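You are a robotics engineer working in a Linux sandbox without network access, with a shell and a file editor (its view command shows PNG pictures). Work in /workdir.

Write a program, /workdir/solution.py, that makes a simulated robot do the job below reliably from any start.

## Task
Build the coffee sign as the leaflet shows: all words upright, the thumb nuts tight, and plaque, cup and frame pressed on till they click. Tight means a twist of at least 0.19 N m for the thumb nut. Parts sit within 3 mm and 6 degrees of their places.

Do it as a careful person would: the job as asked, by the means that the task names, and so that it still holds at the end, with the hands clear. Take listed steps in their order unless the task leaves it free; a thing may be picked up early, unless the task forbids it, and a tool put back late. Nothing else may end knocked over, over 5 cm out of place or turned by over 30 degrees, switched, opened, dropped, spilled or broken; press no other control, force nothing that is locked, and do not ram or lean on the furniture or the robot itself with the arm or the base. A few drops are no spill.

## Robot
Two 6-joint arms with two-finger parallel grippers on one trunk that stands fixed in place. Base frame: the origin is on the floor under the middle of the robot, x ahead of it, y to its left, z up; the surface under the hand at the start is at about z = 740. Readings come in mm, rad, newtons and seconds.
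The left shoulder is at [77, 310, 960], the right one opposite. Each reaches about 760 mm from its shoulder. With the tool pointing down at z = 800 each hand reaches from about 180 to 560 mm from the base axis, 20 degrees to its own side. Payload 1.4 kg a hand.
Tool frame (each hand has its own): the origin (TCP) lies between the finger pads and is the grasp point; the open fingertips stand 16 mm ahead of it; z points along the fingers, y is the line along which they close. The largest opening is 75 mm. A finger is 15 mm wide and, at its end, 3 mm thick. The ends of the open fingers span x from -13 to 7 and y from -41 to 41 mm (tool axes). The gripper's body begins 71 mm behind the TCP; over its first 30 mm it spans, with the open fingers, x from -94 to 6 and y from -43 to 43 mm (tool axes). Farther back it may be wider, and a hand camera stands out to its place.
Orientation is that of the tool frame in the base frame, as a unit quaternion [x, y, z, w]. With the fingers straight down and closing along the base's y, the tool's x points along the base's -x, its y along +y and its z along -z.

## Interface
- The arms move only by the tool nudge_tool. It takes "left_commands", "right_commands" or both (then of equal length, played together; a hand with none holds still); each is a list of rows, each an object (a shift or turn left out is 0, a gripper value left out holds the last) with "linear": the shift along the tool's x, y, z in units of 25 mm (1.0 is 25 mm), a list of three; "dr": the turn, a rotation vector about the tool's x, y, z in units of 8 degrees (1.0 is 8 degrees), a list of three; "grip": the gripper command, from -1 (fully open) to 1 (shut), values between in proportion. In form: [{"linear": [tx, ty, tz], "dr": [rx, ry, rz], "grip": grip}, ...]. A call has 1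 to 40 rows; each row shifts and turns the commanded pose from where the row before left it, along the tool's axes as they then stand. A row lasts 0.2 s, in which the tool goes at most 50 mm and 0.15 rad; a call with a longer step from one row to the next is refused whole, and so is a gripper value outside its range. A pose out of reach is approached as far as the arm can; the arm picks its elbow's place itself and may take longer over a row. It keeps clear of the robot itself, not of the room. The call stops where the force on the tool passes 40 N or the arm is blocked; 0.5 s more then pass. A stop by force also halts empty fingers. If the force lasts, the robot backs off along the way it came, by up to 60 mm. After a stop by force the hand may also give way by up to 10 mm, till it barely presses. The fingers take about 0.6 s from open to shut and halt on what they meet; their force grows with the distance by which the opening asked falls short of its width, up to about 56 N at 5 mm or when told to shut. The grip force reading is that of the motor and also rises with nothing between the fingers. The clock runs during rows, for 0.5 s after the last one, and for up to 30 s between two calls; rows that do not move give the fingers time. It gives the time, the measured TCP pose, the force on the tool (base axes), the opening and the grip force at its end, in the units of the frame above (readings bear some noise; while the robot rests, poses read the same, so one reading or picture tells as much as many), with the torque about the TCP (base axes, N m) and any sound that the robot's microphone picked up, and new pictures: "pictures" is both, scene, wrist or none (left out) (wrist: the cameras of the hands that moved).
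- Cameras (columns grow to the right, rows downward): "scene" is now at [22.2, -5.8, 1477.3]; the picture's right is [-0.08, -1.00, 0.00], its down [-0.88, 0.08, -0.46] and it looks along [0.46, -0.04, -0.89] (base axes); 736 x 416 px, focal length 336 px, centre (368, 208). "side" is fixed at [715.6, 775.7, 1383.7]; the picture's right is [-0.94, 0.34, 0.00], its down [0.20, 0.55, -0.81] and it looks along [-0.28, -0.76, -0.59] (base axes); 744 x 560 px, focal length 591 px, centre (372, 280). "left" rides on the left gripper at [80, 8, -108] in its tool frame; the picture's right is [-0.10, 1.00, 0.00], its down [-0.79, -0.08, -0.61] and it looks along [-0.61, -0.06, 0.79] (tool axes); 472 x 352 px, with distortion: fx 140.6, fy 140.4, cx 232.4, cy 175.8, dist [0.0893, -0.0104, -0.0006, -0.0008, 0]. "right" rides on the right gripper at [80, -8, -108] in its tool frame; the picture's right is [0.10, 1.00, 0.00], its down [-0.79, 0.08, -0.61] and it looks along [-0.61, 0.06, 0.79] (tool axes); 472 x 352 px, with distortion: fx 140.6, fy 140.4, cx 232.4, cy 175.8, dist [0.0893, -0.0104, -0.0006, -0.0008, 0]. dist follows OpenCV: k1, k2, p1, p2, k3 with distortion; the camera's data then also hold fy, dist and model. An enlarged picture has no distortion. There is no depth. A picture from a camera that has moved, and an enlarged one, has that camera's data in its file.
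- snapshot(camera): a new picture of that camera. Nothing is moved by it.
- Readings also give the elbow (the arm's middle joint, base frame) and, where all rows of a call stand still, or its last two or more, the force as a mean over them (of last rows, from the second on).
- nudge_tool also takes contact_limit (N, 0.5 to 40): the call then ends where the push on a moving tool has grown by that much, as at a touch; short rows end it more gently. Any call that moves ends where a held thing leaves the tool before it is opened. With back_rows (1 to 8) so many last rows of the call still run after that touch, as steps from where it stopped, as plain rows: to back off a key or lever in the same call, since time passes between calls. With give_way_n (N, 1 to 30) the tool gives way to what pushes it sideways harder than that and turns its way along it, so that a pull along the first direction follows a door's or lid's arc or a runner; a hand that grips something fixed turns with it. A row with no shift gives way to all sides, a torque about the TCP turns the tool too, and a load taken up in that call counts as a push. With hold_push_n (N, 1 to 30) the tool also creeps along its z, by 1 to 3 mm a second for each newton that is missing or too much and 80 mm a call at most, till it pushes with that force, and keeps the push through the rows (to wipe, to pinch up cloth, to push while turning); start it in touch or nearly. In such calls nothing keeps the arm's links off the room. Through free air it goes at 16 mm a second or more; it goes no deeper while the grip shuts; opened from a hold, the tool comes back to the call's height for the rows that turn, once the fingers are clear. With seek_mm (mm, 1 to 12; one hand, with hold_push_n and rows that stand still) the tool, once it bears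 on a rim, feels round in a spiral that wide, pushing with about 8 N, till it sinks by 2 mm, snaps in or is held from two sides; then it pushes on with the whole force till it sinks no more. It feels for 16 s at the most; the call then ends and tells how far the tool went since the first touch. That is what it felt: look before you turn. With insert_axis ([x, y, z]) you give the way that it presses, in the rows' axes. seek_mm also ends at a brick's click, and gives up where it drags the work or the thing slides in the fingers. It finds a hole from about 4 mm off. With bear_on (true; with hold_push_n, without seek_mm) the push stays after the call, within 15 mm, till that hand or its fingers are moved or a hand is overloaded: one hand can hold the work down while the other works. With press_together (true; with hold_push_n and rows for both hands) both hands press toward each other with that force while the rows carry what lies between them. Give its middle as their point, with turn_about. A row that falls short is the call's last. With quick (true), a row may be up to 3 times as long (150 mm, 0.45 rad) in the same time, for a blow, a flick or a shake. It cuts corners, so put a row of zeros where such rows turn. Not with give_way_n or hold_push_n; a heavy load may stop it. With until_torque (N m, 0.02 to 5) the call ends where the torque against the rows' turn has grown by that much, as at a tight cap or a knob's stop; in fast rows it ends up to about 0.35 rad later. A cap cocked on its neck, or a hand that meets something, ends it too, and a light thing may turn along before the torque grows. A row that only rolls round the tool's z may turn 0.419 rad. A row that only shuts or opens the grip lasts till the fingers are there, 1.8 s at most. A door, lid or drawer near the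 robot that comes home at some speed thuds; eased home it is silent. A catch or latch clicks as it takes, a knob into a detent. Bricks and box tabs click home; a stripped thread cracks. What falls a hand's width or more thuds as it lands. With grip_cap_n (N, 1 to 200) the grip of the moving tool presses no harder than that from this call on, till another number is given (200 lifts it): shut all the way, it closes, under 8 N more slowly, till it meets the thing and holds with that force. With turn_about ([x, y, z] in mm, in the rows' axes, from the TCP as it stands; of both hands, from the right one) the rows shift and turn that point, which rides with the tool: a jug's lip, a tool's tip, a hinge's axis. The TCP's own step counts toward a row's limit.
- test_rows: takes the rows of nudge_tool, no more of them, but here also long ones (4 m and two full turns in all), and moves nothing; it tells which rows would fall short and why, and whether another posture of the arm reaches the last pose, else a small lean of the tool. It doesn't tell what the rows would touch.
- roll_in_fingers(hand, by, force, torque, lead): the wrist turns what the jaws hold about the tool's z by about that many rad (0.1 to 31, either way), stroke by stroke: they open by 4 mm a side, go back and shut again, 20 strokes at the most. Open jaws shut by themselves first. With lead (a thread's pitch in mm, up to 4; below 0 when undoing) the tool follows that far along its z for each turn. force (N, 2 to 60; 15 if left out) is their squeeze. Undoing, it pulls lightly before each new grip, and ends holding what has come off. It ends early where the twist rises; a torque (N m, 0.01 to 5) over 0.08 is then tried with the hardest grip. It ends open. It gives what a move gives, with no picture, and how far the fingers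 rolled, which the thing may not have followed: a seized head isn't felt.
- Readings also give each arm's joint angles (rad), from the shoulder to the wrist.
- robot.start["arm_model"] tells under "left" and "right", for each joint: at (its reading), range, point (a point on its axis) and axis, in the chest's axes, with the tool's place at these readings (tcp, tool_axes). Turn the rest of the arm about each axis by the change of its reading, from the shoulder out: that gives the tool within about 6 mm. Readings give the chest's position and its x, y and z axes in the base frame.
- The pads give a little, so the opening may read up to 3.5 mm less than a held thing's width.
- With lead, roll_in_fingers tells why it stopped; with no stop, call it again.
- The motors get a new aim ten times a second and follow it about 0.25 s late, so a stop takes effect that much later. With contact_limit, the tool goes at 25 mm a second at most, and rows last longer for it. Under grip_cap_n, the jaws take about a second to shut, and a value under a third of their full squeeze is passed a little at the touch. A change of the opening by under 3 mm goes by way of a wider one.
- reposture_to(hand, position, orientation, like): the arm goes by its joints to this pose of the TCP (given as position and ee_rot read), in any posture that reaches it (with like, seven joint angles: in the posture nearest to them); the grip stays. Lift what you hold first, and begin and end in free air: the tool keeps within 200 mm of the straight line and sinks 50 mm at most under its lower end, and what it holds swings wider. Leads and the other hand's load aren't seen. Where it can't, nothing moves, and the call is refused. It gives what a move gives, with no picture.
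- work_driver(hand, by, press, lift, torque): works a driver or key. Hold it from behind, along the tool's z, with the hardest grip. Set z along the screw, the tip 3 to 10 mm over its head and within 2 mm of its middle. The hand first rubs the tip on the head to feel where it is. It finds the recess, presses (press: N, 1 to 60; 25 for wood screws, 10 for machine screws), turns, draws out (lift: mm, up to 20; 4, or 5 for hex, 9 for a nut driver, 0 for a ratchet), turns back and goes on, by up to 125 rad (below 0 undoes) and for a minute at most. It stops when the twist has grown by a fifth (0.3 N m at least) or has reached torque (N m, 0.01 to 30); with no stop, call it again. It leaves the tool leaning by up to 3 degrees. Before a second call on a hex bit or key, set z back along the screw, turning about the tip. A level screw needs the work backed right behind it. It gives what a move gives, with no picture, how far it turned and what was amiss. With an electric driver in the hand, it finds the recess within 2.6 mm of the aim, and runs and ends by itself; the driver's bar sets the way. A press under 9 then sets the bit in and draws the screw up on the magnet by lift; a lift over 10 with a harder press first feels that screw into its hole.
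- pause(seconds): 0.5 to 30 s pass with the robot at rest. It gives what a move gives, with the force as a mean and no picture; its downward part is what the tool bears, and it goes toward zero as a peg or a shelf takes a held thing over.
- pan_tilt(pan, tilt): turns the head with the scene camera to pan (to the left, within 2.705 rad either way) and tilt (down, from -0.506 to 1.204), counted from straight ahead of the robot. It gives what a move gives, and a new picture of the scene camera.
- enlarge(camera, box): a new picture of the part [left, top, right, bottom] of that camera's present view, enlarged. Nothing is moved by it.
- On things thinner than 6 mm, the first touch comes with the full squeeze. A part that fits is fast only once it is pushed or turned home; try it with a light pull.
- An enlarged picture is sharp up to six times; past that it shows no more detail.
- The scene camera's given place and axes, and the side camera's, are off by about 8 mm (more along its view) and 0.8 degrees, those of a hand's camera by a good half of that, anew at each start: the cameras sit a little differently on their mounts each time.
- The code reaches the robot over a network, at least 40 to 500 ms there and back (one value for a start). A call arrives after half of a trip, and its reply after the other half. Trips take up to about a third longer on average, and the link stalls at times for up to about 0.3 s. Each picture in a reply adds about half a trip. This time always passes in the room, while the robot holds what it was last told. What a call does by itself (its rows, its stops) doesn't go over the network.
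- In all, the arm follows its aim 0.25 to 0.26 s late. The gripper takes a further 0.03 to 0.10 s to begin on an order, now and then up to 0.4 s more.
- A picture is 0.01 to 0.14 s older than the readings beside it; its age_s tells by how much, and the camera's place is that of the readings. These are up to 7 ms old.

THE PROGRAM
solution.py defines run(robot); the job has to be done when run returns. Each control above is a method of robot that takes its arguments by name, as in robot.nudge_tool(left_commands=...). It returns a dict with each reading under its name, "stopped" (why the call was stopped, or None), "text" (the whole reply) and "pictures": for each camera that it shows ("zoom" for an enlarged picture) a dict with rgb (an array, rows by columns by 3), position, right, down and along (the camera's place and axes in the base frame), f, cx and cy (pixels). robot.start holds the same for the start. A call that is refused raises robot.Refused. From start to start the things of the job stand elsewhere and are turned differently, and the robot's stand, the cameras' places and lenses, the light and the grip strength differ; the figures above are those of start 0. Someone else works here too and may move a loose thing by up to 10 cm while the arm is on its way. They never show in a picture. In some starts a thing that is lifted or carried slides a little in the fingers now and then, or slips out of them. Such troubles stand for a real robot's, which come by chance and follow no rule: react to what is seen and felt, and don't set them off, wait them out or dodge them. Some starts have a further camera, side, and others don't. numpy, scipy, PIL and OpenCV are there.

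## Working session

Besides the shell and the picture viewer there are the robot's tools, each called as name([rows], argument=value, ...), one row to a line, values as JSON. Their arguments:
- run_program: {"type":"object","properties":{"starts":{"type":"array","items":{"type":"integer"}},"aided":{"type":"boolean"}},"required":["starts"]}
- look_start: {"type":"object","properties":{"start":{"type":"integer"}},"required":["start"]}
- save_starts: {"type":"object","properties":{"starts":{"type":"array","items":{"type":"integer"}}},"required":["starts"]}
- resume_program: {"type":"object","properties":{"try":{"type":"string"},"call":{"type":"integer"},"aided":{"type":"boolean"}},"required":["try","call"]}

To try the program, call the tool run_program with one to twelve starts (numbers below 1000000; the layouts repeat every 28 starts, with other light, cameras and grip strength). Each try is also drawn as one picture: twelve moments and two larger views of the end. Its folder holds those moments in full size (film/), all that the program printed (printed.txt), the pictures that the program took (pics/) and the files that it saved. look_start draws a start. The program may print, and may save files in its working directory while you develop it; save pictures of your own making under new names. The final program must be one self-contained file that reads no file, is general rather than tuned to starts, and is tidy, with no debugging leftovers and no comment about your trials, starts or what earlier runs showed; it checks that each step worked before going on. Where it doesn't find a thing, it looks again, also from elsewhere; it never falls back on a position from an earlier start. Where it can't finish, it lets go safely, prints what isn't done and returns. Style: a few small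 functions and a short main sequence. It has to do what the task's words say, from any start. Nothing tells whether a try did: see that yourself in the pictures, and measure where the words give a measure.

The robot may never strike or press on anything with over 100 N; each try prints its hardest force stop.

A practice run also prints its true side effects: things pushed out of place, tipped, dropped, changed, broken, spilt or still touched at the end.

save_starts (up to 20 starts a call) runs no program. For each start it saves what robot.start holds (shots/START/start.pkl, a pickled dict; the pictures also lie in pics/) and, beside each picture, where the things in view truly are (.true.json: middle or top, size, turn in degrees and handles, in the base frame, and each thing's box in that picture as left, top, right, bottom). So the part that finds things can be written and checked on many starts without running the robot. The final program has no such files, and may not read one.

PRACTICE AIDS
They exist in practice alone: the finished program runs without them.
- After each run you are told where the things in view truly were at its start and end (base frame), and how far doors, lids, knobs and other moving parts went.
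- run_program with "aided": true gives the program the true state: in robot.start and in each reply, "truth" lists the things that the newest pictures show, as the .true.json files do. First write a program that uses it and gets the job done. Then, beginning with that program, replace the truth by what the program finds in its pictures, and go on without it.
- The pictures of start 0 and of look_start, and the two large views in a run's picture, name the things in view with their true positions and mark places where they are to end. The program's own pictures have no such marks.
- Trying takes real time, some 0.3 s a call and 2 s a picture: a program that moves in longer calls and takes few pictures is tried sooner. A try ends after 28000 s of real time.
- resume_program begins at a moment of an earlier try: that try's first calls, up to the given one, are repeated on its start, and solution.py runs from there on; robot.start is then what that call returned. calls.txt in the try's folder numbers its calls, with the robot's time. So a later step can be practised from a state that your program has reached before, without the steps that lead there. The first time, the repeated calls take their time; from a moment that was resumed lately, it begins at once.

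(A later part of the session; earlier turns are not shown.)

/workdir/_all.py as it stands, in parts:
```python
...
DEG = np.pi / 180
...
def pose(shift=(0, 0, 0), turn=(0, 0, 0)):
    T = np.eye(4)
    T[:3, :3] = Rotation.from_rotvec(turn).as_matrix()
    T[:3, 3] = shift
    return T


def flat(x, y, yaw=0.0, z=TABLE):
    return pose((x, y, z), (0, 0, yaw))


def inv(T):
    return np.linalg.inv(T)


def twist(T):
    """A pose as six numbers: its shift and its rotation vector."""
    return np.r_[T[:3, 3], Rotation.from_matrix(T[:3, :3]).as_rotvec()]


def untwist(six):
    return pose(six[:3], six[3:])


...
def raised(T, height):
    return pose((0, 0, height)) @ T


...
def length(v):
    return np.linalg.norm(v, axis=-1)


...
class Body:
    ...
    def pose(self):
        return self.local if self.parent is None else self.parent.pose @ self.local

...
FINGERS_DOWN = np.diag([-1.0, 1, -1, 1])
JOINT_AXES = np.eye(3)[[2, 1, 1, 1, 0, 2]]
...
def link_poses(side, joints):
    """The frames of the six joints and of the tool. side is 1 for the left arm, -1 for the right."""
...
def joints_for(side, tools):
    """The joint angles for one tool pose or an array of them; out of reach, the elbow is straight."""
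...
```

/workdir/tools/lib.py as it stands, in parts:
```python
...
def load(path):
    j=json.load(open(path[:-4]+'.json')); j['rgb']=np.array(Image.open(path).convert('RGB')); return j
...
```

```bash
cd /workdir && cat tools/lib.py tools/build.py exp/m1.py exp/t4.py exp/t5.py
```

```text
import glob,json,pickle,sys,os
src=''.join(open(f).read() for f in sorted(glob.glob('/workdir/src/[a-y]_*.py')))
exec(compile(src,'/workdir/_all.py','exec')); open('/workdir/_all.py','w').write(src)
from PIL import Image
np.set_printoptions(precision=2,suppress=True,linewidth=200)
def load(path):
    j=json.load(open(path[:-4]+'.json')); j['rgb']=np.array(Image.open(path).convert('RGB')); return j
def draw(fit,view,scale=2):
    im=cv2.resize(np.clip(255*(view.image/255)**.8,0,255).astype(np.uint8),None,fx=scale,fy=scale,interpolation=cv2.INTER_CUBIC)
    for t in fit.traces:
        if t.view is view:
            g,b=t.match(1.0)
            for p,bb in zip(view.project(t.points()),b):
                cv2.circle(im,tuple((((p+.5)*scale-.5)*16).astype(int)),14,(0,255,0) if bb>.5 else (255,0,255),-1,cv2.LINE_AA,4)
    return im
def save(ims,cols,out='/workdir/pics/a.png'):
    w=max(i.shape[1] for i in ims);h=max(i.shape[0] for i in ims)
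    M=Image.new('RGB',(w*cols,h*((len(ims)+cols-1)//cols)))
    for j,im in enumerate(ims): M.paste(Image.fromarray(im),((j%cols)*w,(j//cols)*h))
    M.save(out)
def tw(T):
    t=twist(T); t[3:]/=DEG; return t
SH={'sign board':BOARD,'letter tag':TAG,'long frame rail':LONG_RAIL,'short frame rail':SHORT_RAIL,'word plaque':PLAQUE,'cup ornament':CUP,'thumb nut':NUT}
def truth(start):
    th={}
    for f in glob.glob(f'/workdir/shots/{start%28}/pics/*.true.json'):
        for t in json.load(open(f))['things']: th[(t['name'],tuple(t['centre']))]=t
    out=[]
    for (n,c),t in sorted(th.items()):
        if n in SH:
            T=flat(c[0],c[1],(t['yaw']+(90 if n.startswith('short') else 0))*DEG)
            if n.startswith('cup'): T=T@pose((-3.8,2,0))
            out.append(Body(T,SH[n],name=n))
    return out
import glob,sys
# usage: build.py [main file]
main=sys.argv[1] if len(sys.argv)>1 else '/workdir/src/z_main.py'
src=''.join(open(f).read() for f in sorted(glob.glob('/workdir/src/[a-y]_*.py')))
for m in sys.argv[1:] or [main]: src+=open(m).read()
compile(src,'solution.py','exec'); open('/workdir/solution.py','w').write(src); print(len(src.splitlines()),'lines')
import pickle
def run(robot):
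    LOG=[]
    def rd(r,h): return pose(r[h+'_position'],Rotation.from_quat(r[h+'_ee_rot']).as_rotvec())
    aim={h:rd(robot.start,h) for h in ('left','right')}
    def move(h,T,grip=None):
        s=1 if h=='left' else -1
        a,b=joints_for(s,aim[h]),joints_for(s,T)
        for n in range(1,60):
            path=[aim[h]]+[link_poses(s,a+(b-a)*k/n)[-1] for k in range(1,n)]+[T]
            st=np.array([twist(inv(p)@q) for p,q in zip(path,path[1:])])
            if length(st[:,:3]).max()<45 and length(st[:,3:]).max()<.145: break
        rows=[{'linear':(x[:3]/25).tolist(),'dr':(x[3:]/DEG/8).tolist()} for x in st]
        if grip is not None: rows+=[{'grip':grip}]
        rows+=[{}]
        for k in range(0,len(rows),40): r=robot.nudge_tool(**{h+'_commands':rows[k:k+40]})
        aim[h]=T; print(h,n,twist(inv(T)@rd(r,h)).round(3),r['stopped'])
        r.pop('truth',0); return r
    park=lambda s:flat(135,505*s,s*70*DEG,990)@FINGERS_DOWN
    move('left',park(1));move('right',park(-1))
    rng=np.random.default_rng(1)
    for h,s in (('right',-1),('left',1)):
        k=0
        while k<22:
            T=flat(rng.uniform(380,600),s*rng.uniform(-50,330),0,rng.uniform(830,880))@pose(turn=(s*-rng.uniform(-.1,.4),-rng.uniform(-.05,.6),0))@pose(turn=(0,0,rng.uniform(-1.7,1.7)))@FINGERS_DOWN
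            if leeway(s,T)<.08: continue
            k+=1
            r=move(h,T); z=robot.enlarge(camera=h,box=[60,0,412,262]); LOG.append((h,T,r,z['pictures']['zoom']))
        T0=flat(450,s*30,0,830)@pose(turn=(0,-.2,0))@FINGERS_DOWN
        for d in [(0,0,0),(0,3,0),(0,6,0),(0,3,0),(0,0,0),(3,0,0),(6,0,0),(3,0,0),(0,0,0),(0,0,-5),(0,0,-10),(0,0,-5),(0,0,0)]:
            T=pose(d)@T0; r=move(h,T); z=robot.enlarge(camera=h,box=[60,0,412,262]); LOG.append((h,T,r,z['pictures']['zoom']))
        move(h,park(s))
    pickle.dump(LOG,open('log.pkl','wb')); LOG=[]
    p=robot.pan_tilt(pan=0,tilt=1.03)['pictures']['scene']
    for roll in (0,90,-90):
      for grip in (-1,1):
        T=flat(330,-30,0,1000)@pose(turn=(0,-32*DEG,0))@pose(turn=(0,0,90*DEG))@pose(turn=(0,-90*DEG,0))@FINGERS_DOWN@pose(turn=(0,0,roll*DEG))
        T=pose((0,120,0))@T
        print(leeway(-1,T),joints_for(-1,T))
        if leeway(-1,T)<0: continue
        r=move('right',T,grip)
        z=robot.enlarge(camera='scene',box=[270,130,530,280]); w=robot.enlarge(camera='right',box=[150,110,320,236]); LOG.append((T,r,z['pictures']['zoom'],w['pictures']['zoom']))
    pickle.dump(LOG,open('log2.pkl','wb'))
exec(open('/workdir/tools/lib.py').read())
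rd=lambda r,h:pose(r[h+'_position'],Rotation.from_quat(r[h+'_ee_rot']).as_rotvec())
OUT={}; ims=[]
for st in (0,10):
    bodies=truth(st)
    pics=[load(f) for f in sorted(glob.glob(f'runs/005_start{st}/pics/*zoom.png'))]
    cam=Body(camera_pose(pics[0])); views=[View(p,cam) for p in pics]
    Fit(views,bodies,{cam:spread(8,.8)},reach=40); Fit(views,bodies,{cam:spread(8,.8),**{b:sliding(.5,.5) for b in bodies}},reach=5)
    L=pickle.load(open(f'runs/006_start{st}/log.pkl','rb'))
    for h in ('right','left'):
        out=[]; M=[]
        for hh,T,r,p in L:
            if hh!=h: continue
            R=rd(r,h); tool=Body(R.copy()); cam=Body(inv(R)@camera_pose(p),parent=tool); v=View(p,cam); m0=cam.local
            tips=[Body(pose((0,s*r[h+'_opening']/2,0)),FINGERS[s][0],tool) for s in (-1,1)]
            rest=[Body(t.local,FINGERS[s][1],tool) for s,t in zip((-1,1),tips)]+[Body(np.eye(4),PALM,tool)]
            search(v,tips,cam,spread(4,.01)); f=Fit([v],tips,{cam:spread(4,.01)},rest,reach=4); M.append(np.r_[(cam.local-m0)[:3,3],f.support(tips[0]),f.support(tips[1])])
            if len(M) in (2,5): ims.append(draw(f,v,4)[700:1150,550:1350])
            cam.local=m0
            search(v,bodies,cam,spread(9,2.5),tips+rest); search(v,bodies,cam,spread(4,1.5),tips+rest)
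            f=Fit([v],bodies,{cam:spread(8,3)},tips+rest,reach=6)
            sup=sum(t.match(1.)[1]@t.span for t in f.traces)/sum(t.span.sum() for t in f.traces)
            out.append(dict(T=T,R=R,m0=m0,C0=camera_pose(p),C=cam.pose,cov=f.covariance(cam),sup=sup,F=r[h+'_ft_force'],Tq=r[h+'_ft_torque']))
        M=np.array(M); print(st,h,'mount',np.median(M,0),np.median(abs(M-np.median(M,0)),0)); print(np.array([o['sup'] for o in out]))
        OUT[st,h]=out
pickle.dump(OUT,open('exp/cal.pkl','wb')); save(ims,2)
exec(open('/workdir/tools/lib.py').read())
OUT=pickle.load(open('exp/cal.pkl','rb'))
def adj(T):
    R=T[:3,:3]; return np.block([[R,np.cross(T[:3,3],R.T).T],[0*R,R]])
def feats(side,o,prev,use):
    # read tool pose from the camera's (finer) reading
    R=o['Rf']; q=joints_for(side,R); fr=link_poses(side,q); C=o['C0']
    J=np.stack([adj(inv(C)@f)[:,3:]@a for f,a in zip(fr,JOINT_AXES)],1)
    P=np.array([f[:3,3] for f in fr]); m=np.array([0,0,1.2,.9,.4,.6,.3])
    tq=np.array([sum(np.cross(P[k]-P[j],[0,0,-9.8e-3*m[k]]) for k in range(j,7))@(fr[j][:3,:3]@JOINT_AXES[j]) for j in range(6)])
    lag=joints_for(side,o['T'])-q
    B={'off':J*2*DEG,'mount':np.diag(spread(4,.5)),'base':adj(inv(C)@pose(shoulder(side)))*spread(2,.3),'sag':J*tq*.3*DEG,'gain':J*q*.01,'sin':np.c_[J*np.sin(q),J*np.cos(q)]*.01,'sin2':np.c_[J*np.sin(2*q),J*np.cos(2*q)]*.005,'lag':J*lag*.5,'sgn':J*np.tanh(tq/.1)*.3*DEG,'dir':J*prev*.3*DEG}
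    return np.hstack([B[u] for u in use])
for key,out in OUT.items():
    side=1 if key[1]=='left' else -1
    m0=untwist(np.mean([twist(o['m0']) for o in out],0)); dirs=[]; d=np.zeros(6); qp=None
    for o in out:
        o['Rf']=o['C0']@inv(m0); q=joints_for(side,o['Rf'])
        if qp is not None: d=np.clip(d+(q-qp)/.005,-1,1)
        qp=q; dirs.append(d)
    E=np.array([twist(inv(o['C0'])@o['C']) for o in out])
    print(key)
    for use in (['off','mount'],['off','mount','base'],['off','mount','sag'],*[['off','mount','sag',x] for x in ('base','gain','sin','sin2','lag','sgn','dir')],['off','mount','sag','base','sin','sgn','dir']):
        A=np.array([feats(side,o,d,use) for o,d in zip(out,dirs)]); W=np.array([np.linalg.inv(o['cov']+np.diag(spread(.3,.08)**2)) for o in out])
        Hs=np.einsum('nij,nik,nkl->njl',A,W,A); g=np.einsum('nij,nik,nk->nj',A,W,E); I=np.eye(A.shape[2])
        res=np.array([adj(m0)@(E[n]-A[n]@np.linalg.solve(Hs.sum(0)-Hs[n]+I,g.sum(0)-g[n])) for n in range(len(out))])*[1,1,1,57,57,57]
        w=np.linalg.solve(Hs.sum(0)+I,g.sum(0))
        print('  ','+'.join(use[2:]).ljust(22),res[:22].std(0),res[22:].std(0),w[-6:] if len(use)>2 else w[:6]*2)
```

```bash
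cd /workdir && ls runs/003_start0/pics runs/005_start0/pics runs/004_start0/pics; cat shots/0/pics/000_scene.true.json | head -c 5000; cat runs/003_start0/printed.txt | head -50
```

```text
runs/003_start0/pics:
000_left.json
000_left.png
000_right.json
000_right.png
000_scene.json
000_scene.png
000_side.json
000_side.png
002_scene.json
002_scene.png
003_zoom.json
003_zoom.png
004_zoom.json
004_zoom.png
005_zoom.json
005_zoom.png
006_zoom.json
006_zoom.png
007_zoom.json
007_zoom.png
008_scene.json
008_scene.png
009_zoom.json
009_zoom.png
010_zoom.json
010_zoom.png
011_zoom.json
011_zoom.png
012_zoom.json
012_zoom.png
013_zoom.json
013_zoom.png
014_zoom.json
014_zoom.png
015_zoom.json
015_zoom.png
016_zoom.json
016_zoom.png
017_zoom.json
017_zoom.png
018_zoom.json
018_zoom.png
019_zoom.json
019_zoom.png
020_zoom.json
020_zoom.png

runs/004_start0/pics:
000_left.json
000_left.png
000_right.json
000_right.png
000_scene.json
000_scene.png
000_side.json
000_side.png
060_right.json
060_right.png
061_zoom.json
061_zoom.png
063_zoom.json
063_zoom.png
065_right.json
065_right.png
066_zoom.json
066_zoom.png
067_zoom.json
067_zoom.png
070_right.json
070_right.png
071_zoom.json
071_zoom.png
072_zoom.json
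072_zoom.png
074_right.json
074_right.png
076_zoom.json
076_zoom.png
077_zoom.json
077_zoom.png
079_right.json
079_right.png
080_zoom.json
080_zoom.png
081_zoom.json
081_zoom.png
084_right.json
084_right.png
085_zoom.json
085_zoom.png
086_zoom.json
086_zoom.png
087_zoom.json
087_zoom.png
088_zoom.json
088_zoom.png
089_zoom.json
089_zoom.png

runs/005_start0/pics:
000_left.json
000_left.png
000_right.json
000_right.png
000_scene.json
000_scene.png
000_side.json
000_side.png
003_scene.json
003_scene.png
004_zoom.json
004_zoom.png
005_zoom.json
005_zoom.png
006_zoom.json
006_zoom.png
007_zoom.json
007_zoom.png
008_zoom.json
008_zoom.png
009_zoom.json
009_zoom.png
{"time_s": 0.0, "things": [{"name": "sign board", "centre": [504.0, -41.0, 758.0], "size": [280.0, 200.0, 37.0], "yaw": -84.0, "tilt": 0, "foot_top_z": [740.0, 777.0], "box": [306, 138, 427, 216]}, {"name": "letter tag", "centre": [472.0, 178.0, 745.0], "size": [56.0, 108.0, 11.0], "yaw": 100.0, "tilt": 0, "foot_top_z": [740.0, 751.0], "box": [265, 168, 293, 209]}, {"name": "letter tag", "centre": [477.0, 365.0, 745.0], "size": [56.0, 108.0, 11.0], "yaw": -151.0, "tilt": 0, "foot_top_z": [740.0, 751.0], "box": [179, 178, 227, 212]}, {"name": "letter tag", "centre": [508.0, 260.0, 745.0], "size": [56.0, 108.0, 11.0], "yaw": -89.0, "tilt": 0, "foot_top_z": [740.0, 751.0], "box": [235, 161, 260, 199]}, {"name": "long frame rail", "centre": [471.0, -235.0, 747.0], "size": [280.0, 15.0, 14.0], "yaw": 2.0, "tilt": 0, "foot_top_z": [740.0, 754.0], "box": [444, 207, 456, 228]}, {"name": "short frame rail", "centre": [437.0, -382.0, 747.0], "size": [15.0, 169.0, 14.0], "yaw": -93.0, "tilt": 0, "foot_top_z": [740.0, 754.0], "box": [489, 157, 510, 216]}, {"name": "long frame rail", "centre": [476.0, -451.0, 747.0], "size": [280.0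, 15.0, 14.0], "yaw": -177.0, "tilt": 0, "foot_top_z": [740.0, 754.0], "box": [500, 128, 544, 220]}, {"name": "short frame rail", "centre": [589.0, -343.0, 747.0], "size": [15.0, 169.0, 14.0], "yaw": -90.0, "tilt": 0, "foot_top_z": [740.0, 754.0], "box": [461, 114, 481, 166]}, {"name": "word plaque", "centre": [314.0, 98.0, 747.0], "size": [136.0, 24.0, 14.0], "yaw": 99.0, "tilt": 0, "foot_top_z": [740.0, 754.0], "box": [282, 233, 342, 257]}, {"name": "cup ornament", "centre": [301.0, -159.0, 747.0], "size": [46.0, 26.0, 14.0], "yaw": -76.0, "tilt": 0, "foot_top_z": [740.0, 754.0], "box": [413, 234, 431, 250]}, {"name": "thumb nut", "centre": [373.0, 140.0, 747.0], "size": [26.0, 25.0, 14.0], "yaw": -177.0, "tilt": 0, "foot_top_z": [740.0, 754.0], "box": [288, 217, 299, 228]}, {"name": "thumb nut", "centre": [394.0, 359.0, 747.0], "size": [26.0, 25.0, 14.0], "yaw": 174.0, "tilt": 0, "foot_top_z": [740.0, 754.0], "box": [196, 216, 208, 227]}, {"name": "thumb nut", "centre": [714.0, 333.0, 747.0], "size": [26.0, 25.0, 14.0], "yaw": -5.0, "tilt": 0, "foot_top_z": [740.0, 754.0], "box": [222, 114, 232, 124]}]}time_s: 1.7
left_position: [264.8, 453.9, 1014.2]
left_ee_rot: [-0.002, 1.0, 0.004, 0.0]
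left_ft_force: [0.1, -0.3, -0.6]
left_ft_torque: [0.0, 0.02, -0.02]
left_opening: 74.9
left_grasp_force: 0.2
left_joint angles: [-0.55, 0.08, 0.0, 1.606, 1.45, 1.578, -0.546]
left_elbow: [94.3, 320.3, 1223.5]
right_position: [250.8, -481.8, 999.8]
right_ee_rot: [0.003, 1.0, -0.004, 0.0]
right_ft_force: [2.3, -1.0, 0.3]
right_ft_torque: [-0.09, -0.03, -0.01]
right_opening: 75.1
right_grasp_force: 0.1
right_joint angles: [-0.654, 0.091, 0.0, 1.651, 1.395, 1.578, -0.649]
right_elbow: [96.4, -325.8, 1222.2]
chest position: [-0.1, -0.0, 960.0]
chest axes: [[1.0, -0.0001, 0.0], [0.0001, 1.0, 0.0], [0.0, 0.0, 1.0]]
head pan, tilt: [-0.086, 1.093]
time_s: 3.2
left_position: [264.7, 454.1, 1014.2]
left_ee_rot: [-0.003, 1.0, 0.004, 0.0]
left_ft_force: [0.5, -0.2, -0.4]
left_ft_torque: [0.01, 0.0, 0.04]
left_opening: 74.9
left_grasp_force: 0.1
left_joint angles: [-0.55, 0.08, 0.0, 1.606, 1.45, 1.578, -0.546]
left_elbow: [97.6, 319.9, 1221.7]
right_position: [250.1, -481.3, 999.8]
right_ee_rot: [0.003, 1.0, -0.004, 0.0]
right_ft_force: [2.3, -1.0, -0.1]
right_ft_torque: [-0.07, 0.0, -0.01]
right_opening: 75.1
right_grasp_force: 0.0
right_joint angles: [-0.656, 0.089, 0.0, 1.655, 1.393, 1.578, -0.649]
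right_elbow: [95.5, -326.6, 1226.1]
chest position: [-0.1, -0.0, 960.0]
chest axes: [[1.0, 0.0, 0.0], [0.0, 1.0, 0.0], [0.0, 0.0, 1.0]]
head pan, tilt: [0.052, 0.799]
2.60 times; it has an f, cx and cy of its own {'position': array([  41.8,    4.6, 1500.4]), 'right': array([ 0.052 , -0.9986,  0.    ]), 'down': array([-0.7164, -0.0373, -0.6967]), 'along': array([ 0.6957,  0.0362, -0.7174]), 'f': 874.5, 'cx': 378.4, 'cy': 260.0, 'age_s': 0.03, 'rgb': (416, 736, 3)}
4.25 times; it has an f, cx and cy of its own {'position': array([  25.7,    0. , 1480.3]), 'right': array([ 4.e-04, -1.e+00,  0.e+00]), 'down': array([-8.676e-01, -4.000e-04, -4.973e-01]), 'along': array([ 4.973e-01,  2.000e-04, -8.676e-01]), 'f': 1427.7, 'cx': 304.3, 'cy': 292.9, 'age_s': 0.049, 'rgb': (416, 736, 3)}
4.95 times; it has an f, cx and cy of its own {'position': array([  25.7,    0. , 1480.3]), 'right': array([ 4.e-04, -1.e+00,  0.e+00]), 'down': array([-8.676e-01, -4.000e-04, -4.973e-01]), 'along': array([ 4.973e-01,  2.000e-04, -8.676e-01]), 'f': 1665.7, 'cx': 873.1, 'cy': 267.4, 'age_s': 0.024, 'rgb': (416, 736, 3)}
7.43 times; it has an f, cx and cy of its own {'position': array([  25.7,    0. , 1480.3]), 'right': array([ 4.e-04, -1.e+00,  0.e+00]), 'down': array([-8.676e-01, -4.000e-04, -4.973e-01]), 'along': array([ 4.973e-01,  2.000e-04, -8.676e-01]), 'f': 2498.5, 'cx': 717.1, 'cy': -111.4, 'age_s': 0.033, 'rgb': (416, 736, 3)}
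9.91 times; it has an f, cx and cy of its own {'position': array([  25.7,    0. , 1480.3]), 'right': array([ 4.e-04, -1.e+00,  0.e+00]), 'down': array([-8.676e-01, -4.000e-04, -4.973e-01]), 'along': array([ 4.973e-01,  2.000e-04, -8.676e-01]), 'f': 3331.3, 'cx': -315.4, 'cy': -326.9, 'age_s': 0.052, 'rgb': (416, 736, 3)}
3.71 times; it has an f, cx and cy of its own {'position': array([  25.7,    0. , 1480.3]), 'right': array([ 4.e-04, -1.e+00,  0.e+00]), 'down': array([-8.676e-01, -4.000e-04, -4.973e-01]), 'along': array([ 4.973e-01,  2.000e-04, -8.676e-01]), 'f': 1249.2, 'cx': -122.3, 'cy': 252.6, 'age_s': 0.051, 'rgb': (416, 736, 3)}
4.13 times; it has an f, cx and cy of its own {'position': array([ 715.6,  775.7, 1383.7]), 'right': array([-0.9402,  0.3406,  0.    ]), 'down': array([ 0.2004,  0.5531, -0.8087]), 'along': array([-0.2755, -0.7603, -0.5882]), 'f': 2444.1, 'cx': 558.0, 'cy': 238.7, 'age_s': 0.034, 'rgb': (560, 744, 3)}
7.44 times; it has an f, cx and cy of its own {'position': array([ 715.6,  775.7, 1383.7]), 'right': array([-0.9402,  0.3406,  0.    ]), 'down': array([ 0.2004,  0.5531, -0.8087]), 'along': array([-0.2755, -0.7603, -0.5882]), 'f': 4399.3, 'cx': 706.8, 'cy': 205.6, 'age_s': 0.053, 'rgb': (560, 744, 3)}
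6.20 times; it has an f, cx and cy of its own {'position': array([ 715.6,  775.7, 1383.7]), 'right': array([-0.9402,  0.3406,  0.    ]), 'down': array([ 0.2004,  0.5531, -0.8087]), 'along': array([-0.2755, -0.7603, -0.5882]), 'f': 3666.1, 'cx': 173.6, 'cy': -526.0, 'age_s': 0.048, 'rgb': (560, 744, 3)}
9.30 times; it has an f, cx and cy of its own {'position': array([ 715.6,  775.7, 1383.7]), 'right': array([-0.9402,  0.3406,  0.    ]), 'down': array([ 0.2004,  0.5531, -0.8087]), 'along': array([-0.2755, -0.7603, -0.5882]), 'f': 5499.2, 'cx': -381.3, 'cy': -110.6, 'age_s': 0.034, 'rgb': (560, 744, 3)}
```

View /workdir/start0/pics/000_side.png

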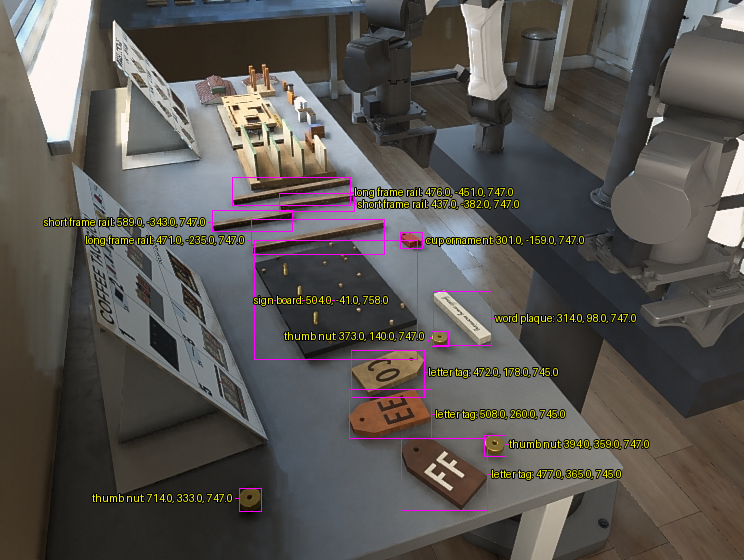

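```bash
cd /workdir && cat > exp/t6.py <<'E'
exec(open('/workdir/tools/lib.py').read())
OUT=pickle.load(open('exp/cal.pkl','rb'))
np.set_printoptions(precision=1)
for key,out in list(OUT.items())[::3]:
    side=1 if key[1]=='left' else -1
    m0=untwist(np.mean([twist(o['m0']) for o in out],0)); qp=None
    print(key)
    for o in out[12:]:
        R=o['C0']@inv(m0); q=joints_for(side,R); c=joints_for(side,o['T']); fr=link_poses(side,q)
        tau=np.array([(np.cross((R[:3,3]-f[:3,3])/1000,o['F'])+o['Tq'])@(f[:3,:3]@a) for f,a in zip(fr,JOINT_AXES)])
        if qp is not None: print(np.clip((c-qp)*1000,-99,99).round().astype(int),(c-q)*1000,(tau*100).round().astype(int))
        qp=c
E
OMP_NUM_THREADS=1 python3 exp/t6.py; python3 -c "
import pickle
L=pickle.load(open('/workdir/runs/006_start0/log.pkl','rb'))
print(L[0][2]['text']); print({k:v for k,v in L[0][2].items() if k!='text'})
s=pickle.load(open('/workdir/shots/0/start.pkl','rb')); print({k:v for k,v in s['pictures']['left'].items() if k!='rgb'})"
```

```text
(0, 'right')
[ 99 -99  99 -99  99  99] [  2.   -4.2   5.8 -10.5   1.7   1.8] [  25  -32 -146  -93   10  -18]
[-45  99 -99  99 -99 -99] [ -2.1   8.7 -10.4   9.5  -3.   -4.9] [ 10  82 171 133   2  27]
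[ 99  99 -99  48 -99  99] [ -2.9  10.8 -19.3  16.8  -2.1   8.9] [ 21 135 211 181   9  18]
[-99 -99  99 -76  99  99] [-3.7  0.7 -9.7  0.7  9.4  8.8] [ -7 -28 -88 -67  -6  -7]
[ 99  66 -37  56 -99  69] [-1.4  4.2 -5.6  9.  -6.   6.7] [ 19 -49 -34  -6  11  -4]
[-99  64 -99 -99  99  99] [ 0.2 -1.  -4.1  1.8  3.8  2.6] [-22 -47 -85 -62  -9  10]
[ 91  94 -21  99 -99 -99] [-1.5  4.2 -8.5  7.1 -2.6 -5.4] [ -55  -77 -127  -87   -4  -15]
[-99 -99  99 -99  99  99] [-5.8 -7.3  2.9 -3.3 10.   9. ] [-48 -13 -96 -69 -20 -11]
[ 99 -99  99 -64 -99  99] [ 0.5 -5.7  3.1 -3.1 -4.8  6.2] [ 23  -6 -53 -37  10   4]
[ 63  99 -99  99 -99 -99] [ -1.    6.8 -11.1  11.5  -2.9  -3.7] [-44  92 118  73 -18  13]
[  5   8 -15   7  -1  -5] [ -0.3   6.8 -11.8  11.8  -3.7  -5.8] [-27  59 133 107 -10  14]
[  5   8 -15   8  -1  -5] [-0.1  3.5 -2.8  6.  -4.3 -6.4] [ -21 -114 -125  -69   -3   -2]
[-5 -8 15 -8  1  5] [-1.2 -3.  -3.8  1.9 -3.5 -1.9] [  -8  -40 -140 -127    1  -13]
[-5 -8 15 -7  1  5] [-1.2 -2.9 -3.3 -0.4 -2.9  1.8] [  41  -39 -151 -139   13  -18]
[ -3  12 -21   9   1   3] [-2.3  6.8 -9.1  7.8 -2.4  3.8] [-31  84 139 100 -10  11]
[ -3  12 -22  10   1   3] [ -2.4   6.8 -11.2  11.9  -1.5   4.4] [ 12  75 150 118   6  12]
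[  3 -12  22 -10  -1  -3] [-1.8 -3.6  0.1  1.6 -2.3  1.1] [ -48  -91 -151 -110  -15   -6]
[  3 -12  21  -9  -1  -3] [-0.7 -4.9 -0.7 -0.7 -2.8 -1.9] [-37  11 -59 -71 -11  -5]
[  0   5  11 -16   0   0] [-0.3 -0.2 -4.7  0.3 -2.8 -1.9] [-24  10 -80 -90 -10  -9]
[  0   6  10 -16   0   0] [-0.6  3.1 -3.6 -0.1 -2.4 -1.5] [-33 -40 -34 -14  -8   1]
[  0  -6 -10  16   0   0] [-0.6 -1.5  0.6  5.  -2.7 -1.9] [-25  62 106  78  -9   9]
[  0  -5 -11  16   0   0] [-0.2 -1.3 -6.   8.2 -2.4 -1.6] [-44  18 -67 -83 -13  -4]
(10, 'left')
[-65  99 -99  69  99  99] [-3.9 -5.3 12.7 -6.9  5.3  4.9] [ 23  98 173 151   1  -3]
[ 13 -99  99 -99 -82 -99] [-1.  -1.3 -6.3 -0.3 -3.9 -5.5] [-52   1 -71 -57 -20  -2]
[ 99  99 -99  99  99 -99] [-2.9 -8.6 14.2 -7.1  4.9 -1.7] [ 91  73 169 159  20  27]
[ 99 -99  99 -99 -99  99] [-1.  -4.9  2.2 -4.4 -6.1  7.9] [  2   7 -77 -49  18   7]
[-57  99 -99  99  99  99] [-1.1 -1.9  1.6  1.   0.3  4. ] [-30  81 161 127  -4 -26]
[ 99  47 -99  81 -99 -99] [ -0.2   5.2 -10.6   7.1  -6.6  -3.4] [32 60 72 44 15  8]
[-99 -99  99 -99  99  99] [-3.9 -2.7 -0.9 -0.4  1.7  4.1] [  14  -71 -199 -135   -6   13]
[-99  99 -99 -99 -99  99] [-5.3  6.5 -4.2 -7.2 -3.8  8.6] [-11 -30 -23  -7  -4   2]
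[-99 -15  99  60  99 -99] [-4.3 -1.  -3.7  5.3  9.  -5. ] [-46   8 -44 -40 -24  -1]
[ 99  99 -99  99 -99  99] [-3.  -0.1  4.   0.8 -2.5  4.2] [ 39  15  96  96  15 -15]
[ 5 -8 15 -7 -1 -5] [-2.  -6.4  4.8 -4.2 -3.  -0.8] [ -23  -57 -151 -126   -4   15]
[ 5 -8 14 -7 -1 -5] [-2.5 -5.   1.  -3.4 -3.6 -4.9] [ -36  -47 -105  -82  -12   11]
[ -5   8 -14   7   1   5] [-2.7  0.4 -2.9  4.7 -2.7 -0.3] [ -8  59 149 123   3 -14]
[ -5   8 -15   7   1   5] [-4.2  0.7 -1.8  6.2 -1.9  4.1] [ 38  98 219 178  17 -22]
[  3  12 -21   9  -1  -3] [ -3.9   4.9 -10.7   9.8  -2.2   0.4] [ 33  62 143 117  15 -16]
[  3  12 -22  10  -1  -3] [-3.1  4.9 -7.6  7.4 -2.4 -2.1] [-43  54 131 111 -13  -7]
[ -3 -12  22 -10   1   3] [-4.  -4.8  4.3 -1.7 -2.4  1. ] [ -15  -86 -125  -85   -4   12]
[ -3 -12  21  -9   1   3] [-5.2 -4.3 -2.2 -1.  -2.   4.3] [ -40   10  -99 -110  -14   16]
[  0   5  11 -16   0   0] [-4.7 -0.3 -1.  -1.  -1.7  4.4] [  4 -56 -70 -40   4  -1]
[  0   6  10 -16   0   0] [-4.4 -0.1  3.3 -4.  -1.8  3.9] [ 10 -28 -19  -3  10  -4]
[  0  -6 -10  16   0   0] [-4.3 -3.5 -3.6  6.  -1.6  3.7] [36 65 49 14 12 -4]
[  0  -5 -11  16   0   0] [-3.6 -6.1 -6.5  9.5 -1.7  4. ] [ 11  83  31 -18   8   0]
time_s: 9.9
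left_position: [134.9, 504.8, 989.6]
left_ee_rot: [-0.571, 0.821, -0.001, -0.003]
left_ft_force: [-0.1, 0.2, -0.1]
left_ft_torque: [0.0, 0.02, -0.03]
left_opening: 74.9
left_grasp_force: 0.1
left_joint angles: [-1.218, -0.031, 0.0, 1.82, 1.361, 1.573, -0.003]
left_elbow: [65.3, 311.4, 1223.3]
right_position: [491.4, -312.7, 839.7]
right_ee_rot: [0.127, 0.972, 0.192, 0.051]
right_ft_force: [-3.9, 0.5, -0.5]
right_ft_torque: [-0.02, 0.01, 0.02]
right_opening: 75.1
right_grasp_force: 0.1
right_joint angles: [-0.185, 0.801, 0.0, 1.311, 0.944, 1.182, 0.091]
right_elbow: [265.2, -340.4, 1144.7]
right joints allow a turn about the tool's z of: [1.92, -2.094]
chest position: [-0.1, -0.0, 960.0]
chest axes: [[1.0, 0.0001, 0.0], [-0.0001, 1.0, 0.0], [0.0, 0.0, 1.0]]
head pan, tilt: [-0.086, 1.093]
{'stopped': None, 'time_s': 9.9, 'left_position': [134.9, 504.8, 989.6], 'left_ee_rot': [-0.571, 0.821, -0.001, -0.003], 'left_ft_force': [-0.1, 0.2, -0.1], 'left_ft_torque': [0.0, 0.02, -0.03], 'left_opening': 74.9, 'left_grasp_force': 0.1, 'left_joint angles': [-1.218, -0.031, 0.0, 1.82, 1.361, 1.573, -0.003], 'left_elbow': [65.3, 311.4, 1223.3], 'right_position': [491.4, -312.7, 839.7], 'right_ee_rot': [0.127, 0.972, 0.192, 0.051], 'right_ft_force': [-3.9, 0.5, -0.5], 'right_ft_torque': [-0.02, 0.01, 0.02], 'right_opening': 75.1, 'right_grasp_force': 0.1, 'right_joint angles': [-0.185, 0.801, 0.0, 1.311, 0.944, 1.182, 0.091], 'right_elbow': [265.2, -340.4, 1144.7], "right joints allow a turn about the tool's z of": [1.92, -2.094], 'chest position': [-0.1, -0.0, 960.0], 'chest axes': [[1.0, 0.0001, 0.0], [-0.0001, 1.0, 0.0], [0.0, 0.0, 1.0]], 'head pan, tilt': [-0.086, 1.093], 'pictures': {}}
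{'position': array([ 185.2,  460.5, 1122.1]), 'right': array([0.093 , 0.9956, 0.0087]), 'down': array([ 0.7867, -0.0788,  0.6122]), 'along': array([ 0.6103, -0.0501, -0.7907]), 'f': 140.6, 'cx': 232.4, 'cy': 175.8, 'fy': 140.4, 'dist': array([ 0.0893, -0.0104, -0.0006, -0.0008,  0.    ]), 'model': 'radial', 'age_s': 0.04}
```

```bash
cd /workdir && cat > exp/m2.py <<'E'
import pickle
def run(robot):
    np.set_printoptions(precision=2,suppress=True,linewidth=200)
    F=open('log.txt','w')
    def rd(r,h): return pose(r[h+'_position'],Rotation.from_quat(r[h+'_ee_rot']).as_rotvec())
    aim={h:rd(robot.start,h) for h in ('left','right')}
    def err(T,r,h):
        R=rd(r,h); return np.r_[R[:3,3]-T[:3,3],Rotation.from_matrix(R[:3,:3]@T[:3,:3].T).as_rotvec()/DEG]
    def move(h,T,step=45,still=1,**kw):
        s=1 if h=='left' else -1
        a,b=joints_for(s,aim[h]),joints_for(s,T)
        for n in range(1,60):
            path=[aim[h]]+[link_poses(s,a+(b-a)*k/n)[-1] for k in range(1,n)]+[T]
            st=np.array([twist(inv(p)@q) for p,q in zip(path,path[1:])])
            if length(st[:,:3]).max()<step and length(st[:,3:]).max()<.145: break
        rows=[{'linear':(x[:3]/25).tolist(),'dr':(x[3:]/DEG/8).tolist()} for x in st]+[{}]*still
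        for k in range(0,len(rows),40): r=robot.nudge_tool(**{h+'_commands':rows[k:k+40]},**kw)
        aim[h]=T
        return r
    h='right'
    def show(tag,T,r): print(tag,r['time_s'],err(T,r,h),r[h+'_ft_force'],r['stopped'] or '',file=F,flush=True)
    for k,T in enumerate([flat(430,-60,0,850)@pose(turn=(0,-.2,0))@FINGERS_DOWN,flat(400,-200,1.,860)@FINGERS_DOWN]):
        show('move',T,move(h,T))
        for i in range(3): show('still',T,move(h,T,still=2))
        show('pause',T,robot.pause(seconds=2))
        for i in range(7):
            r=robot.pause(seconds=.5) if i==0 else r
            r=move(h,aim[h]@inv(rd(r,h))@T,still=0); show('fix',T,r)
        for i in range(6):
            T=raised(T,-2); show('down',T,move(h,raised(aim[h],-2),step=.7,still=0))
        for d in ([.5,0,0],[-.5,0,0],[0,.5,0],[0,-.5,0]):
          for i in range(4):
            T=pose(d)@T; show(str(d),T,move(h,pose(d)@aim[h],still=0))
E
python3 tools/build.py exp/m2.py
```

```text
473 lines
```

run_program(starts=[0])

```text
start 0: the program ran to its end; ended at 83 s after 70 calls; force stops 0; side effects: none; picture: runs/007_start0/film.png
truly, at the start (base frame, mm): sign board middle [504.0, -41.0, 758.0], turned -84.0 degrees; letter tag middle [472.0, 178.0, 745.0], turned 100.0 degrees; letter tag middle [477.0, 365.0, 745.0], turned -151.0 degrees; letter tag middle [508.0, 260.0, 745.0], turned -89.0 degrees; long frame rail middle [471.0, -235.0, 747.0], turned 2.0 degrees; short frame rail middle [437.0, -382.0, 747.0], turned -93.0 degrees; long frame rail middle [476.0, -451.0, 747.0], turned -177.0 degrees; short frame rail middle [589.0, -343.0, 747.0], turned -90.0 degrees; word plaque middle [314.0, 98.0, 747.0], turned 99.0 degrees; cup ornament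 middle [301.0, -159.0, 747.0], turned -76.0 degrees; thumb nut middle [373.0, 140.0, 747.0], turned -177.0 degrees; thumb nut middle [394.0, 359.0, 747.0], turned 174.0 degrees; thumb nut middle [714.0, 333.0, 747.0], turned -5.0 degrees
truly, at the end (base frame, mm): sign board middle [504.0, -41.0, 758.0], turned -84.0 degrees; letter tag middle [472.0, 178.0, 745.0], turned 100.0 degrees; letter tag middle [477.0, 365.0, 745.0], turned -151.0 degrees; letter tag middle [508.0, 260.0, 745.0], turned -89.0 degrees; long frame rail middle [471.0, -235.0, 747.0], turned 2.0 degrees; short frame rail middle [437.0, -382.0, 747.0], turned -93.0 degrees; long frame rail middle [476.0, -451.0, 747.0], turned -177.0 degrees; short frame rail middle [589.0, -343.0, 747.0], turned -90.0 degrees; word plaque middle [314.0, 98.0, 747.0], turned 99.0 degrees; cup ornament middle [301.0, -159.0, 747.0], turned -76.0 degrees; thumb nut middle [373.0, 140.0, 747.0], turned -177.0 degrees; thumb nut middle [394.0, 359.0, 747.0], turned 174.0 degrees; thumb nut middle [714.0, 333.0, 747.0], turned -5.0 degrees; partition wall middle [381.0, -543.0, 783.0], turned -90.0 degrees; end wall middle [436.0, -543.0, 787.0], turned -90.0 degrees; notched wall middle [491.0, -600.0, 787.0], turned -90.0 degrees
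```

```bash
cd /workdir && cat runs/007_start0/log.txt
```

```text
move 1.7 [-1.8  -0.2   0.7   0.22  0.21  0.14] [-1.3, -1.4, 0.9] 
still 3.1 [-1.9  -0.2   0.6   0.22  0.21  0.14] [-2.1, -1.3, 0.9] 
still 4.5 [-1.9  -0.1   0.6   0.22  0.21  0.14] [-1.0, -1.5, -0.2] 
still 5.8 [-1.9  -0.1   0.6   0.22  0.21  0.14] [-1.3, -0.9, 0.4] 
pause 8.6 [-1.9  -0.1   0.5   0.22  0.21  0.14] [-0.3, -0.5, 0.2] 
fix 10.9 [ 0.4   0.3   0.1  -0.14 -0.13  0.22] [-3.1, -2.2, -0.1] 
fix 11.8 [ 1.1  -0.3   0.   -0.1  -0.13 -0.13] [-0.4, -0.8, 1.0] 
fix 12.8 [-0.8  -0.1  -1.2  -0.23  0.09 -0.02] [-0.2, -0.3, -0.2] 
fix 13.8 [ 0.1  -0.7  -0.8   0.14  0.09 -0.22] [-1.9, -0.6, -1.3] 
fix 14.8 [ 1.7   0.9   1.5   0.24 -0.13 -0.09] [-0.4, 0.9, -0.7] 
fix 15.8 [-1.6  -0.5  -1.5  -0.11  0.21 -0.01] [-3.1, -1.6, -1.3] 
fix 16.9 [ 1.9   0.2   2.2   0.13 -0.13 -0.1 ] [3.5, 2.2, -0.2] 
down 18.3 [ 0.7   0.1   2.4   0.01 -0.02 -0.11] [0.7, 0.0, 0.3] 
down 19.7 [ 0.6  -0.2   2.6   0.01 -0.02 -0.11] [-2.2, -1.9, 0.8] 
down 21.1 [ 0.8   0.1   3.2   0.13 -0.02 -0.1 ] [-1.5, -0.5, 0.7] 
down 22.4 [ 1.1   0.1   2.5   0.13 -0.13 -0.1 ] [-1.0, -1.4, 0.6] 
down 23.8 [ 0.5   0.4   2.5   0.13 -0.13 -0.1 ] [0.4, 0.5, 1.3] 
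down 25.2 [ 0.4   0.2   2.3   0.13 -0.13 -0.1 ] [0.1, -0.5, 1.0] 
[0.5, 0, 0] 26.2 [ 0.2  -0.3   2.2   0.13 -0.13 -0.1 ] [-2.8, -1.9, -0.2] 
[0.5, 0, 0] 27.2 [ 0.8   0.3   2.    0.13 -0.13 -0.1 ] [-3.8, -1.9, -0.5] 
[0.5, 0, 0] 28.1 [ 1.    0.4   1.9   0.14 -0.25 -0.22] [-3.0, -1.6, -0.3] 
[0.5, 0, 0] 29.1 [ 1.4   0.5   1.6   0.25 -0.25 -0.21] [-2.9, -2.4, -0.9] 
[-0.5, 0, 0] 30.1 [ 1.9   0.5   1.6   0.25 -0.25 -0.21] [-3.6, -1.5, 0.9] 
[-0.5, 0, 0] 31.1 [ 1.6   0.8   1.3   0.14 -0.25 -0.22] [1.5, 0.7, 0.0] 
[-0.5, 0, 0] 32.0 [ 2.1   0.7   1.3   0.14 -0.25 -0.22] [1.7, 0.8, 0.0] 
[-0.5, 0, 0] 33.0 [ 1.4   0.3   0.3   0.01 -0.02 -0.11] [0.8, 1.1, 0.1] 
[0, 0.5, 0] 34.0 [ 1.3  -0.2   0.3   0.01 -0.02 -0.11] [1.8, 0.7, 0.5] 
[0, 0.5, 0] 35.0 [ 1.6   0.    0.7   0.11 -0.13  0.01] [-3.1, -1.6, 0.1] 
[0, 0.5, 0] 36.0 [ 1.5   0.    0.9   0.11 -0.13  0.01] [-2.0, -0.8, -0.3] 
[0, 0.5, 0] 37.0 [ 1.8   0.3   1.2   0.23 -0.25  0.02] [-2.8, -1.9, -0.6] 
[0, -0.5, 0] 37.9 [ 1.9   0.8   1.2   0.23 -0.25  0.02] [-2.1, -2.2, 0.3] 
[0, -0.5, 0] 38.9 [ 1.6   0.5   0.7   0.11 -0.13  0.01] [2.2, 0.8, 0.5] 
[0, -0.5, 0] 39.9 [ 1.7   0.8   0.8   0.11 -0.13  0.01] [2.1, 1.1, -0.1] 
[0, -0.5, 0] 40.9 [ 1.8   1.1   0.8   0.13 -0.13 -0.1 ] [1.3, 0.5, 0.6] 
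move 43.5 [ 0.5   0.5  -1.2  -0.1  -0.05 -0.07] [2.9, 2.0, -1.1] 
still 44.8 [ 0.5   0.2  -1.1  -0.1  -0.05 -0.07] [1.9, 1.5, -1.1] 
still 46.2 [ 0.5   0.2  -1.   -0.1  -0.05 -0.07] [0.5, 0.2, -0.8] 
still 47.6 [ 0.5   0.2  -1.   -0.1  -0.05 -0.07] [1.2, 1.3, -1.0] 
pause 50.3 [ 0.5   0.1  -0.9  -0.1  -0.05 -0.07] [2.7, -0.1, -0.5] 
fix 52.6 [-0.2  -0.4   0.1  -0.1  -0.05 -0.07] [0.0, -0.1, 0.1] 
fix 53.6 [ 0.1  -0.3   0.1  -0.1  -0.05 -0.07] [-1.2, 0.3, -0.2] 
fix 54.6 [ 0.1   0.    0.   -0.15 -0.21  0.03] [-0.1, 0.9, -0.6] 
fix 55.5 [0.5  0.9  0.5  0.26 0.01 0.19] [-2.3, -0.2, -0.9] 
fix 56.5 [ 0.4  -0.1   0.2   0.25  0.27  0.09] [0.1, 0.2, 0.3] 
fix 57.5 [-0.5  -0.2  -0.7   0.09  0.31  0.09] [2.1, 0.1, 0.0] 
fix 58.5 [-1.2  -0.1  -0.5  -0.47  0.14 -0.17] [3.9, 1.2, -0.1] 
down 59.8 [-0.6   0.    0.7  -0.31  0.09 -0.17] [0.9, -0.4, 0.7] 
down 61.2 [-1.4  -0.1   1.   -0.31  0.09 -0.17] [-1.0, -0.8, -0.7] 
down 62.6 [-0.9  -0.1   1.   -0.26 -0.01 -0.17] [0.3, 0.3, 1.5] 
down 64.0 [-0.8  -0.2   1.1  -0.26 -0.01 -0.17] [0.3, 0.1, 0.3] 
down 65.3 [-0.5   0.1   0.5  -0.31  0.09 -0.17] [-1.4, -0.2, 1.0] 
down 66.7 [-0.6  -0.1   0.8  -0.26 -0.01 -0.17] [0.0, -0.5, 1.2] 
[0.5, 0, 0] 67.7 [-1.1  -0.4   0.5  -0.31  0.09 -0.17] [-2.3, -1.3, -0.1] 
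[0.5, 0, 0] 68.7 [-0.4   0.4   0.1  -0.26 -0.01 -0.17] [-3.0, -1.4, 0.4] 
[0.5, 0, 0] 69.7 [-0.9   0.5   0.4  -0.26 -0.01 -0.17] [0.5, 0.2, 0.5] 
[0.5, 0, 0] 70.6 [-0.2   0.6   0.7  -0.25 -0.27 -0.32] [-2.5, -0.7, -0.3] 
[-0.5, 0, 0] 71.6 [ 0.3   0.6   0.7  -0.25 -0.27 -0.32] [-2.3, -1.3, -0.5] 
[-0.5, 0, 0] 72.6 [ 0.   -0.2   0.3  -0.26 -0.01 -0.32] [1.5, -0.1, 1.1] 
[-0.5, 0, 0] 73.6 [ 0.5  -0.2   0.3  -0.26 -0.01 -0.32] [0.7, 0.4, 0.3] 
[-0.5, 0, 0] 74.5 [-0.5   0.   -0.4  -0.31  0.09 -0.17] [3.1, 0.8, -0.1] 
[0, 0.5, 0] 75.5 [-0.5  -0.5  -0.4  -0.31  0.09 -0.17] [2.8, 1.0, -0.2] 
[0, 0.5, 0] 76.5 [-0.8  -0.5  -0.5  -0.31  0.09 -0.07] [2.7, -0.3, -1.0] 
[0, 0.5, 0] 77.5 [-1.   -0.5  -0.5  -0.31  0.09 -0.07] [1.5, -0.1, 0.1] 
[0, 0.5, 0] 78.4 [-1.   -1.   -0.5  -0.31  0.09 -0.07] [1.8, 0.4, -0.4] 
[0, -0.5, 0] 79.6 [-1.   -0.5  -0.5  -0.31  0.09 -0.07] [2.4, 0.9, -0.4] 
[0, -0.5, 0] 80.5 [-0.9  -0.4  -0.6  -0.37  0.19 -0.07] [-0.2, 0.4, -0.6] 
[0, -0.5, 0] 81.5 [-0.9   0.1  -0.6  -0.31  0.09 -0.07] [-0.2, -0.8, 0.1] 
[0, -0.5, 0] 82.5 [-1.5  -0.1  -1.   -0.37  0.19 -0.17] [0.3, -0.4, -0.4] 
```

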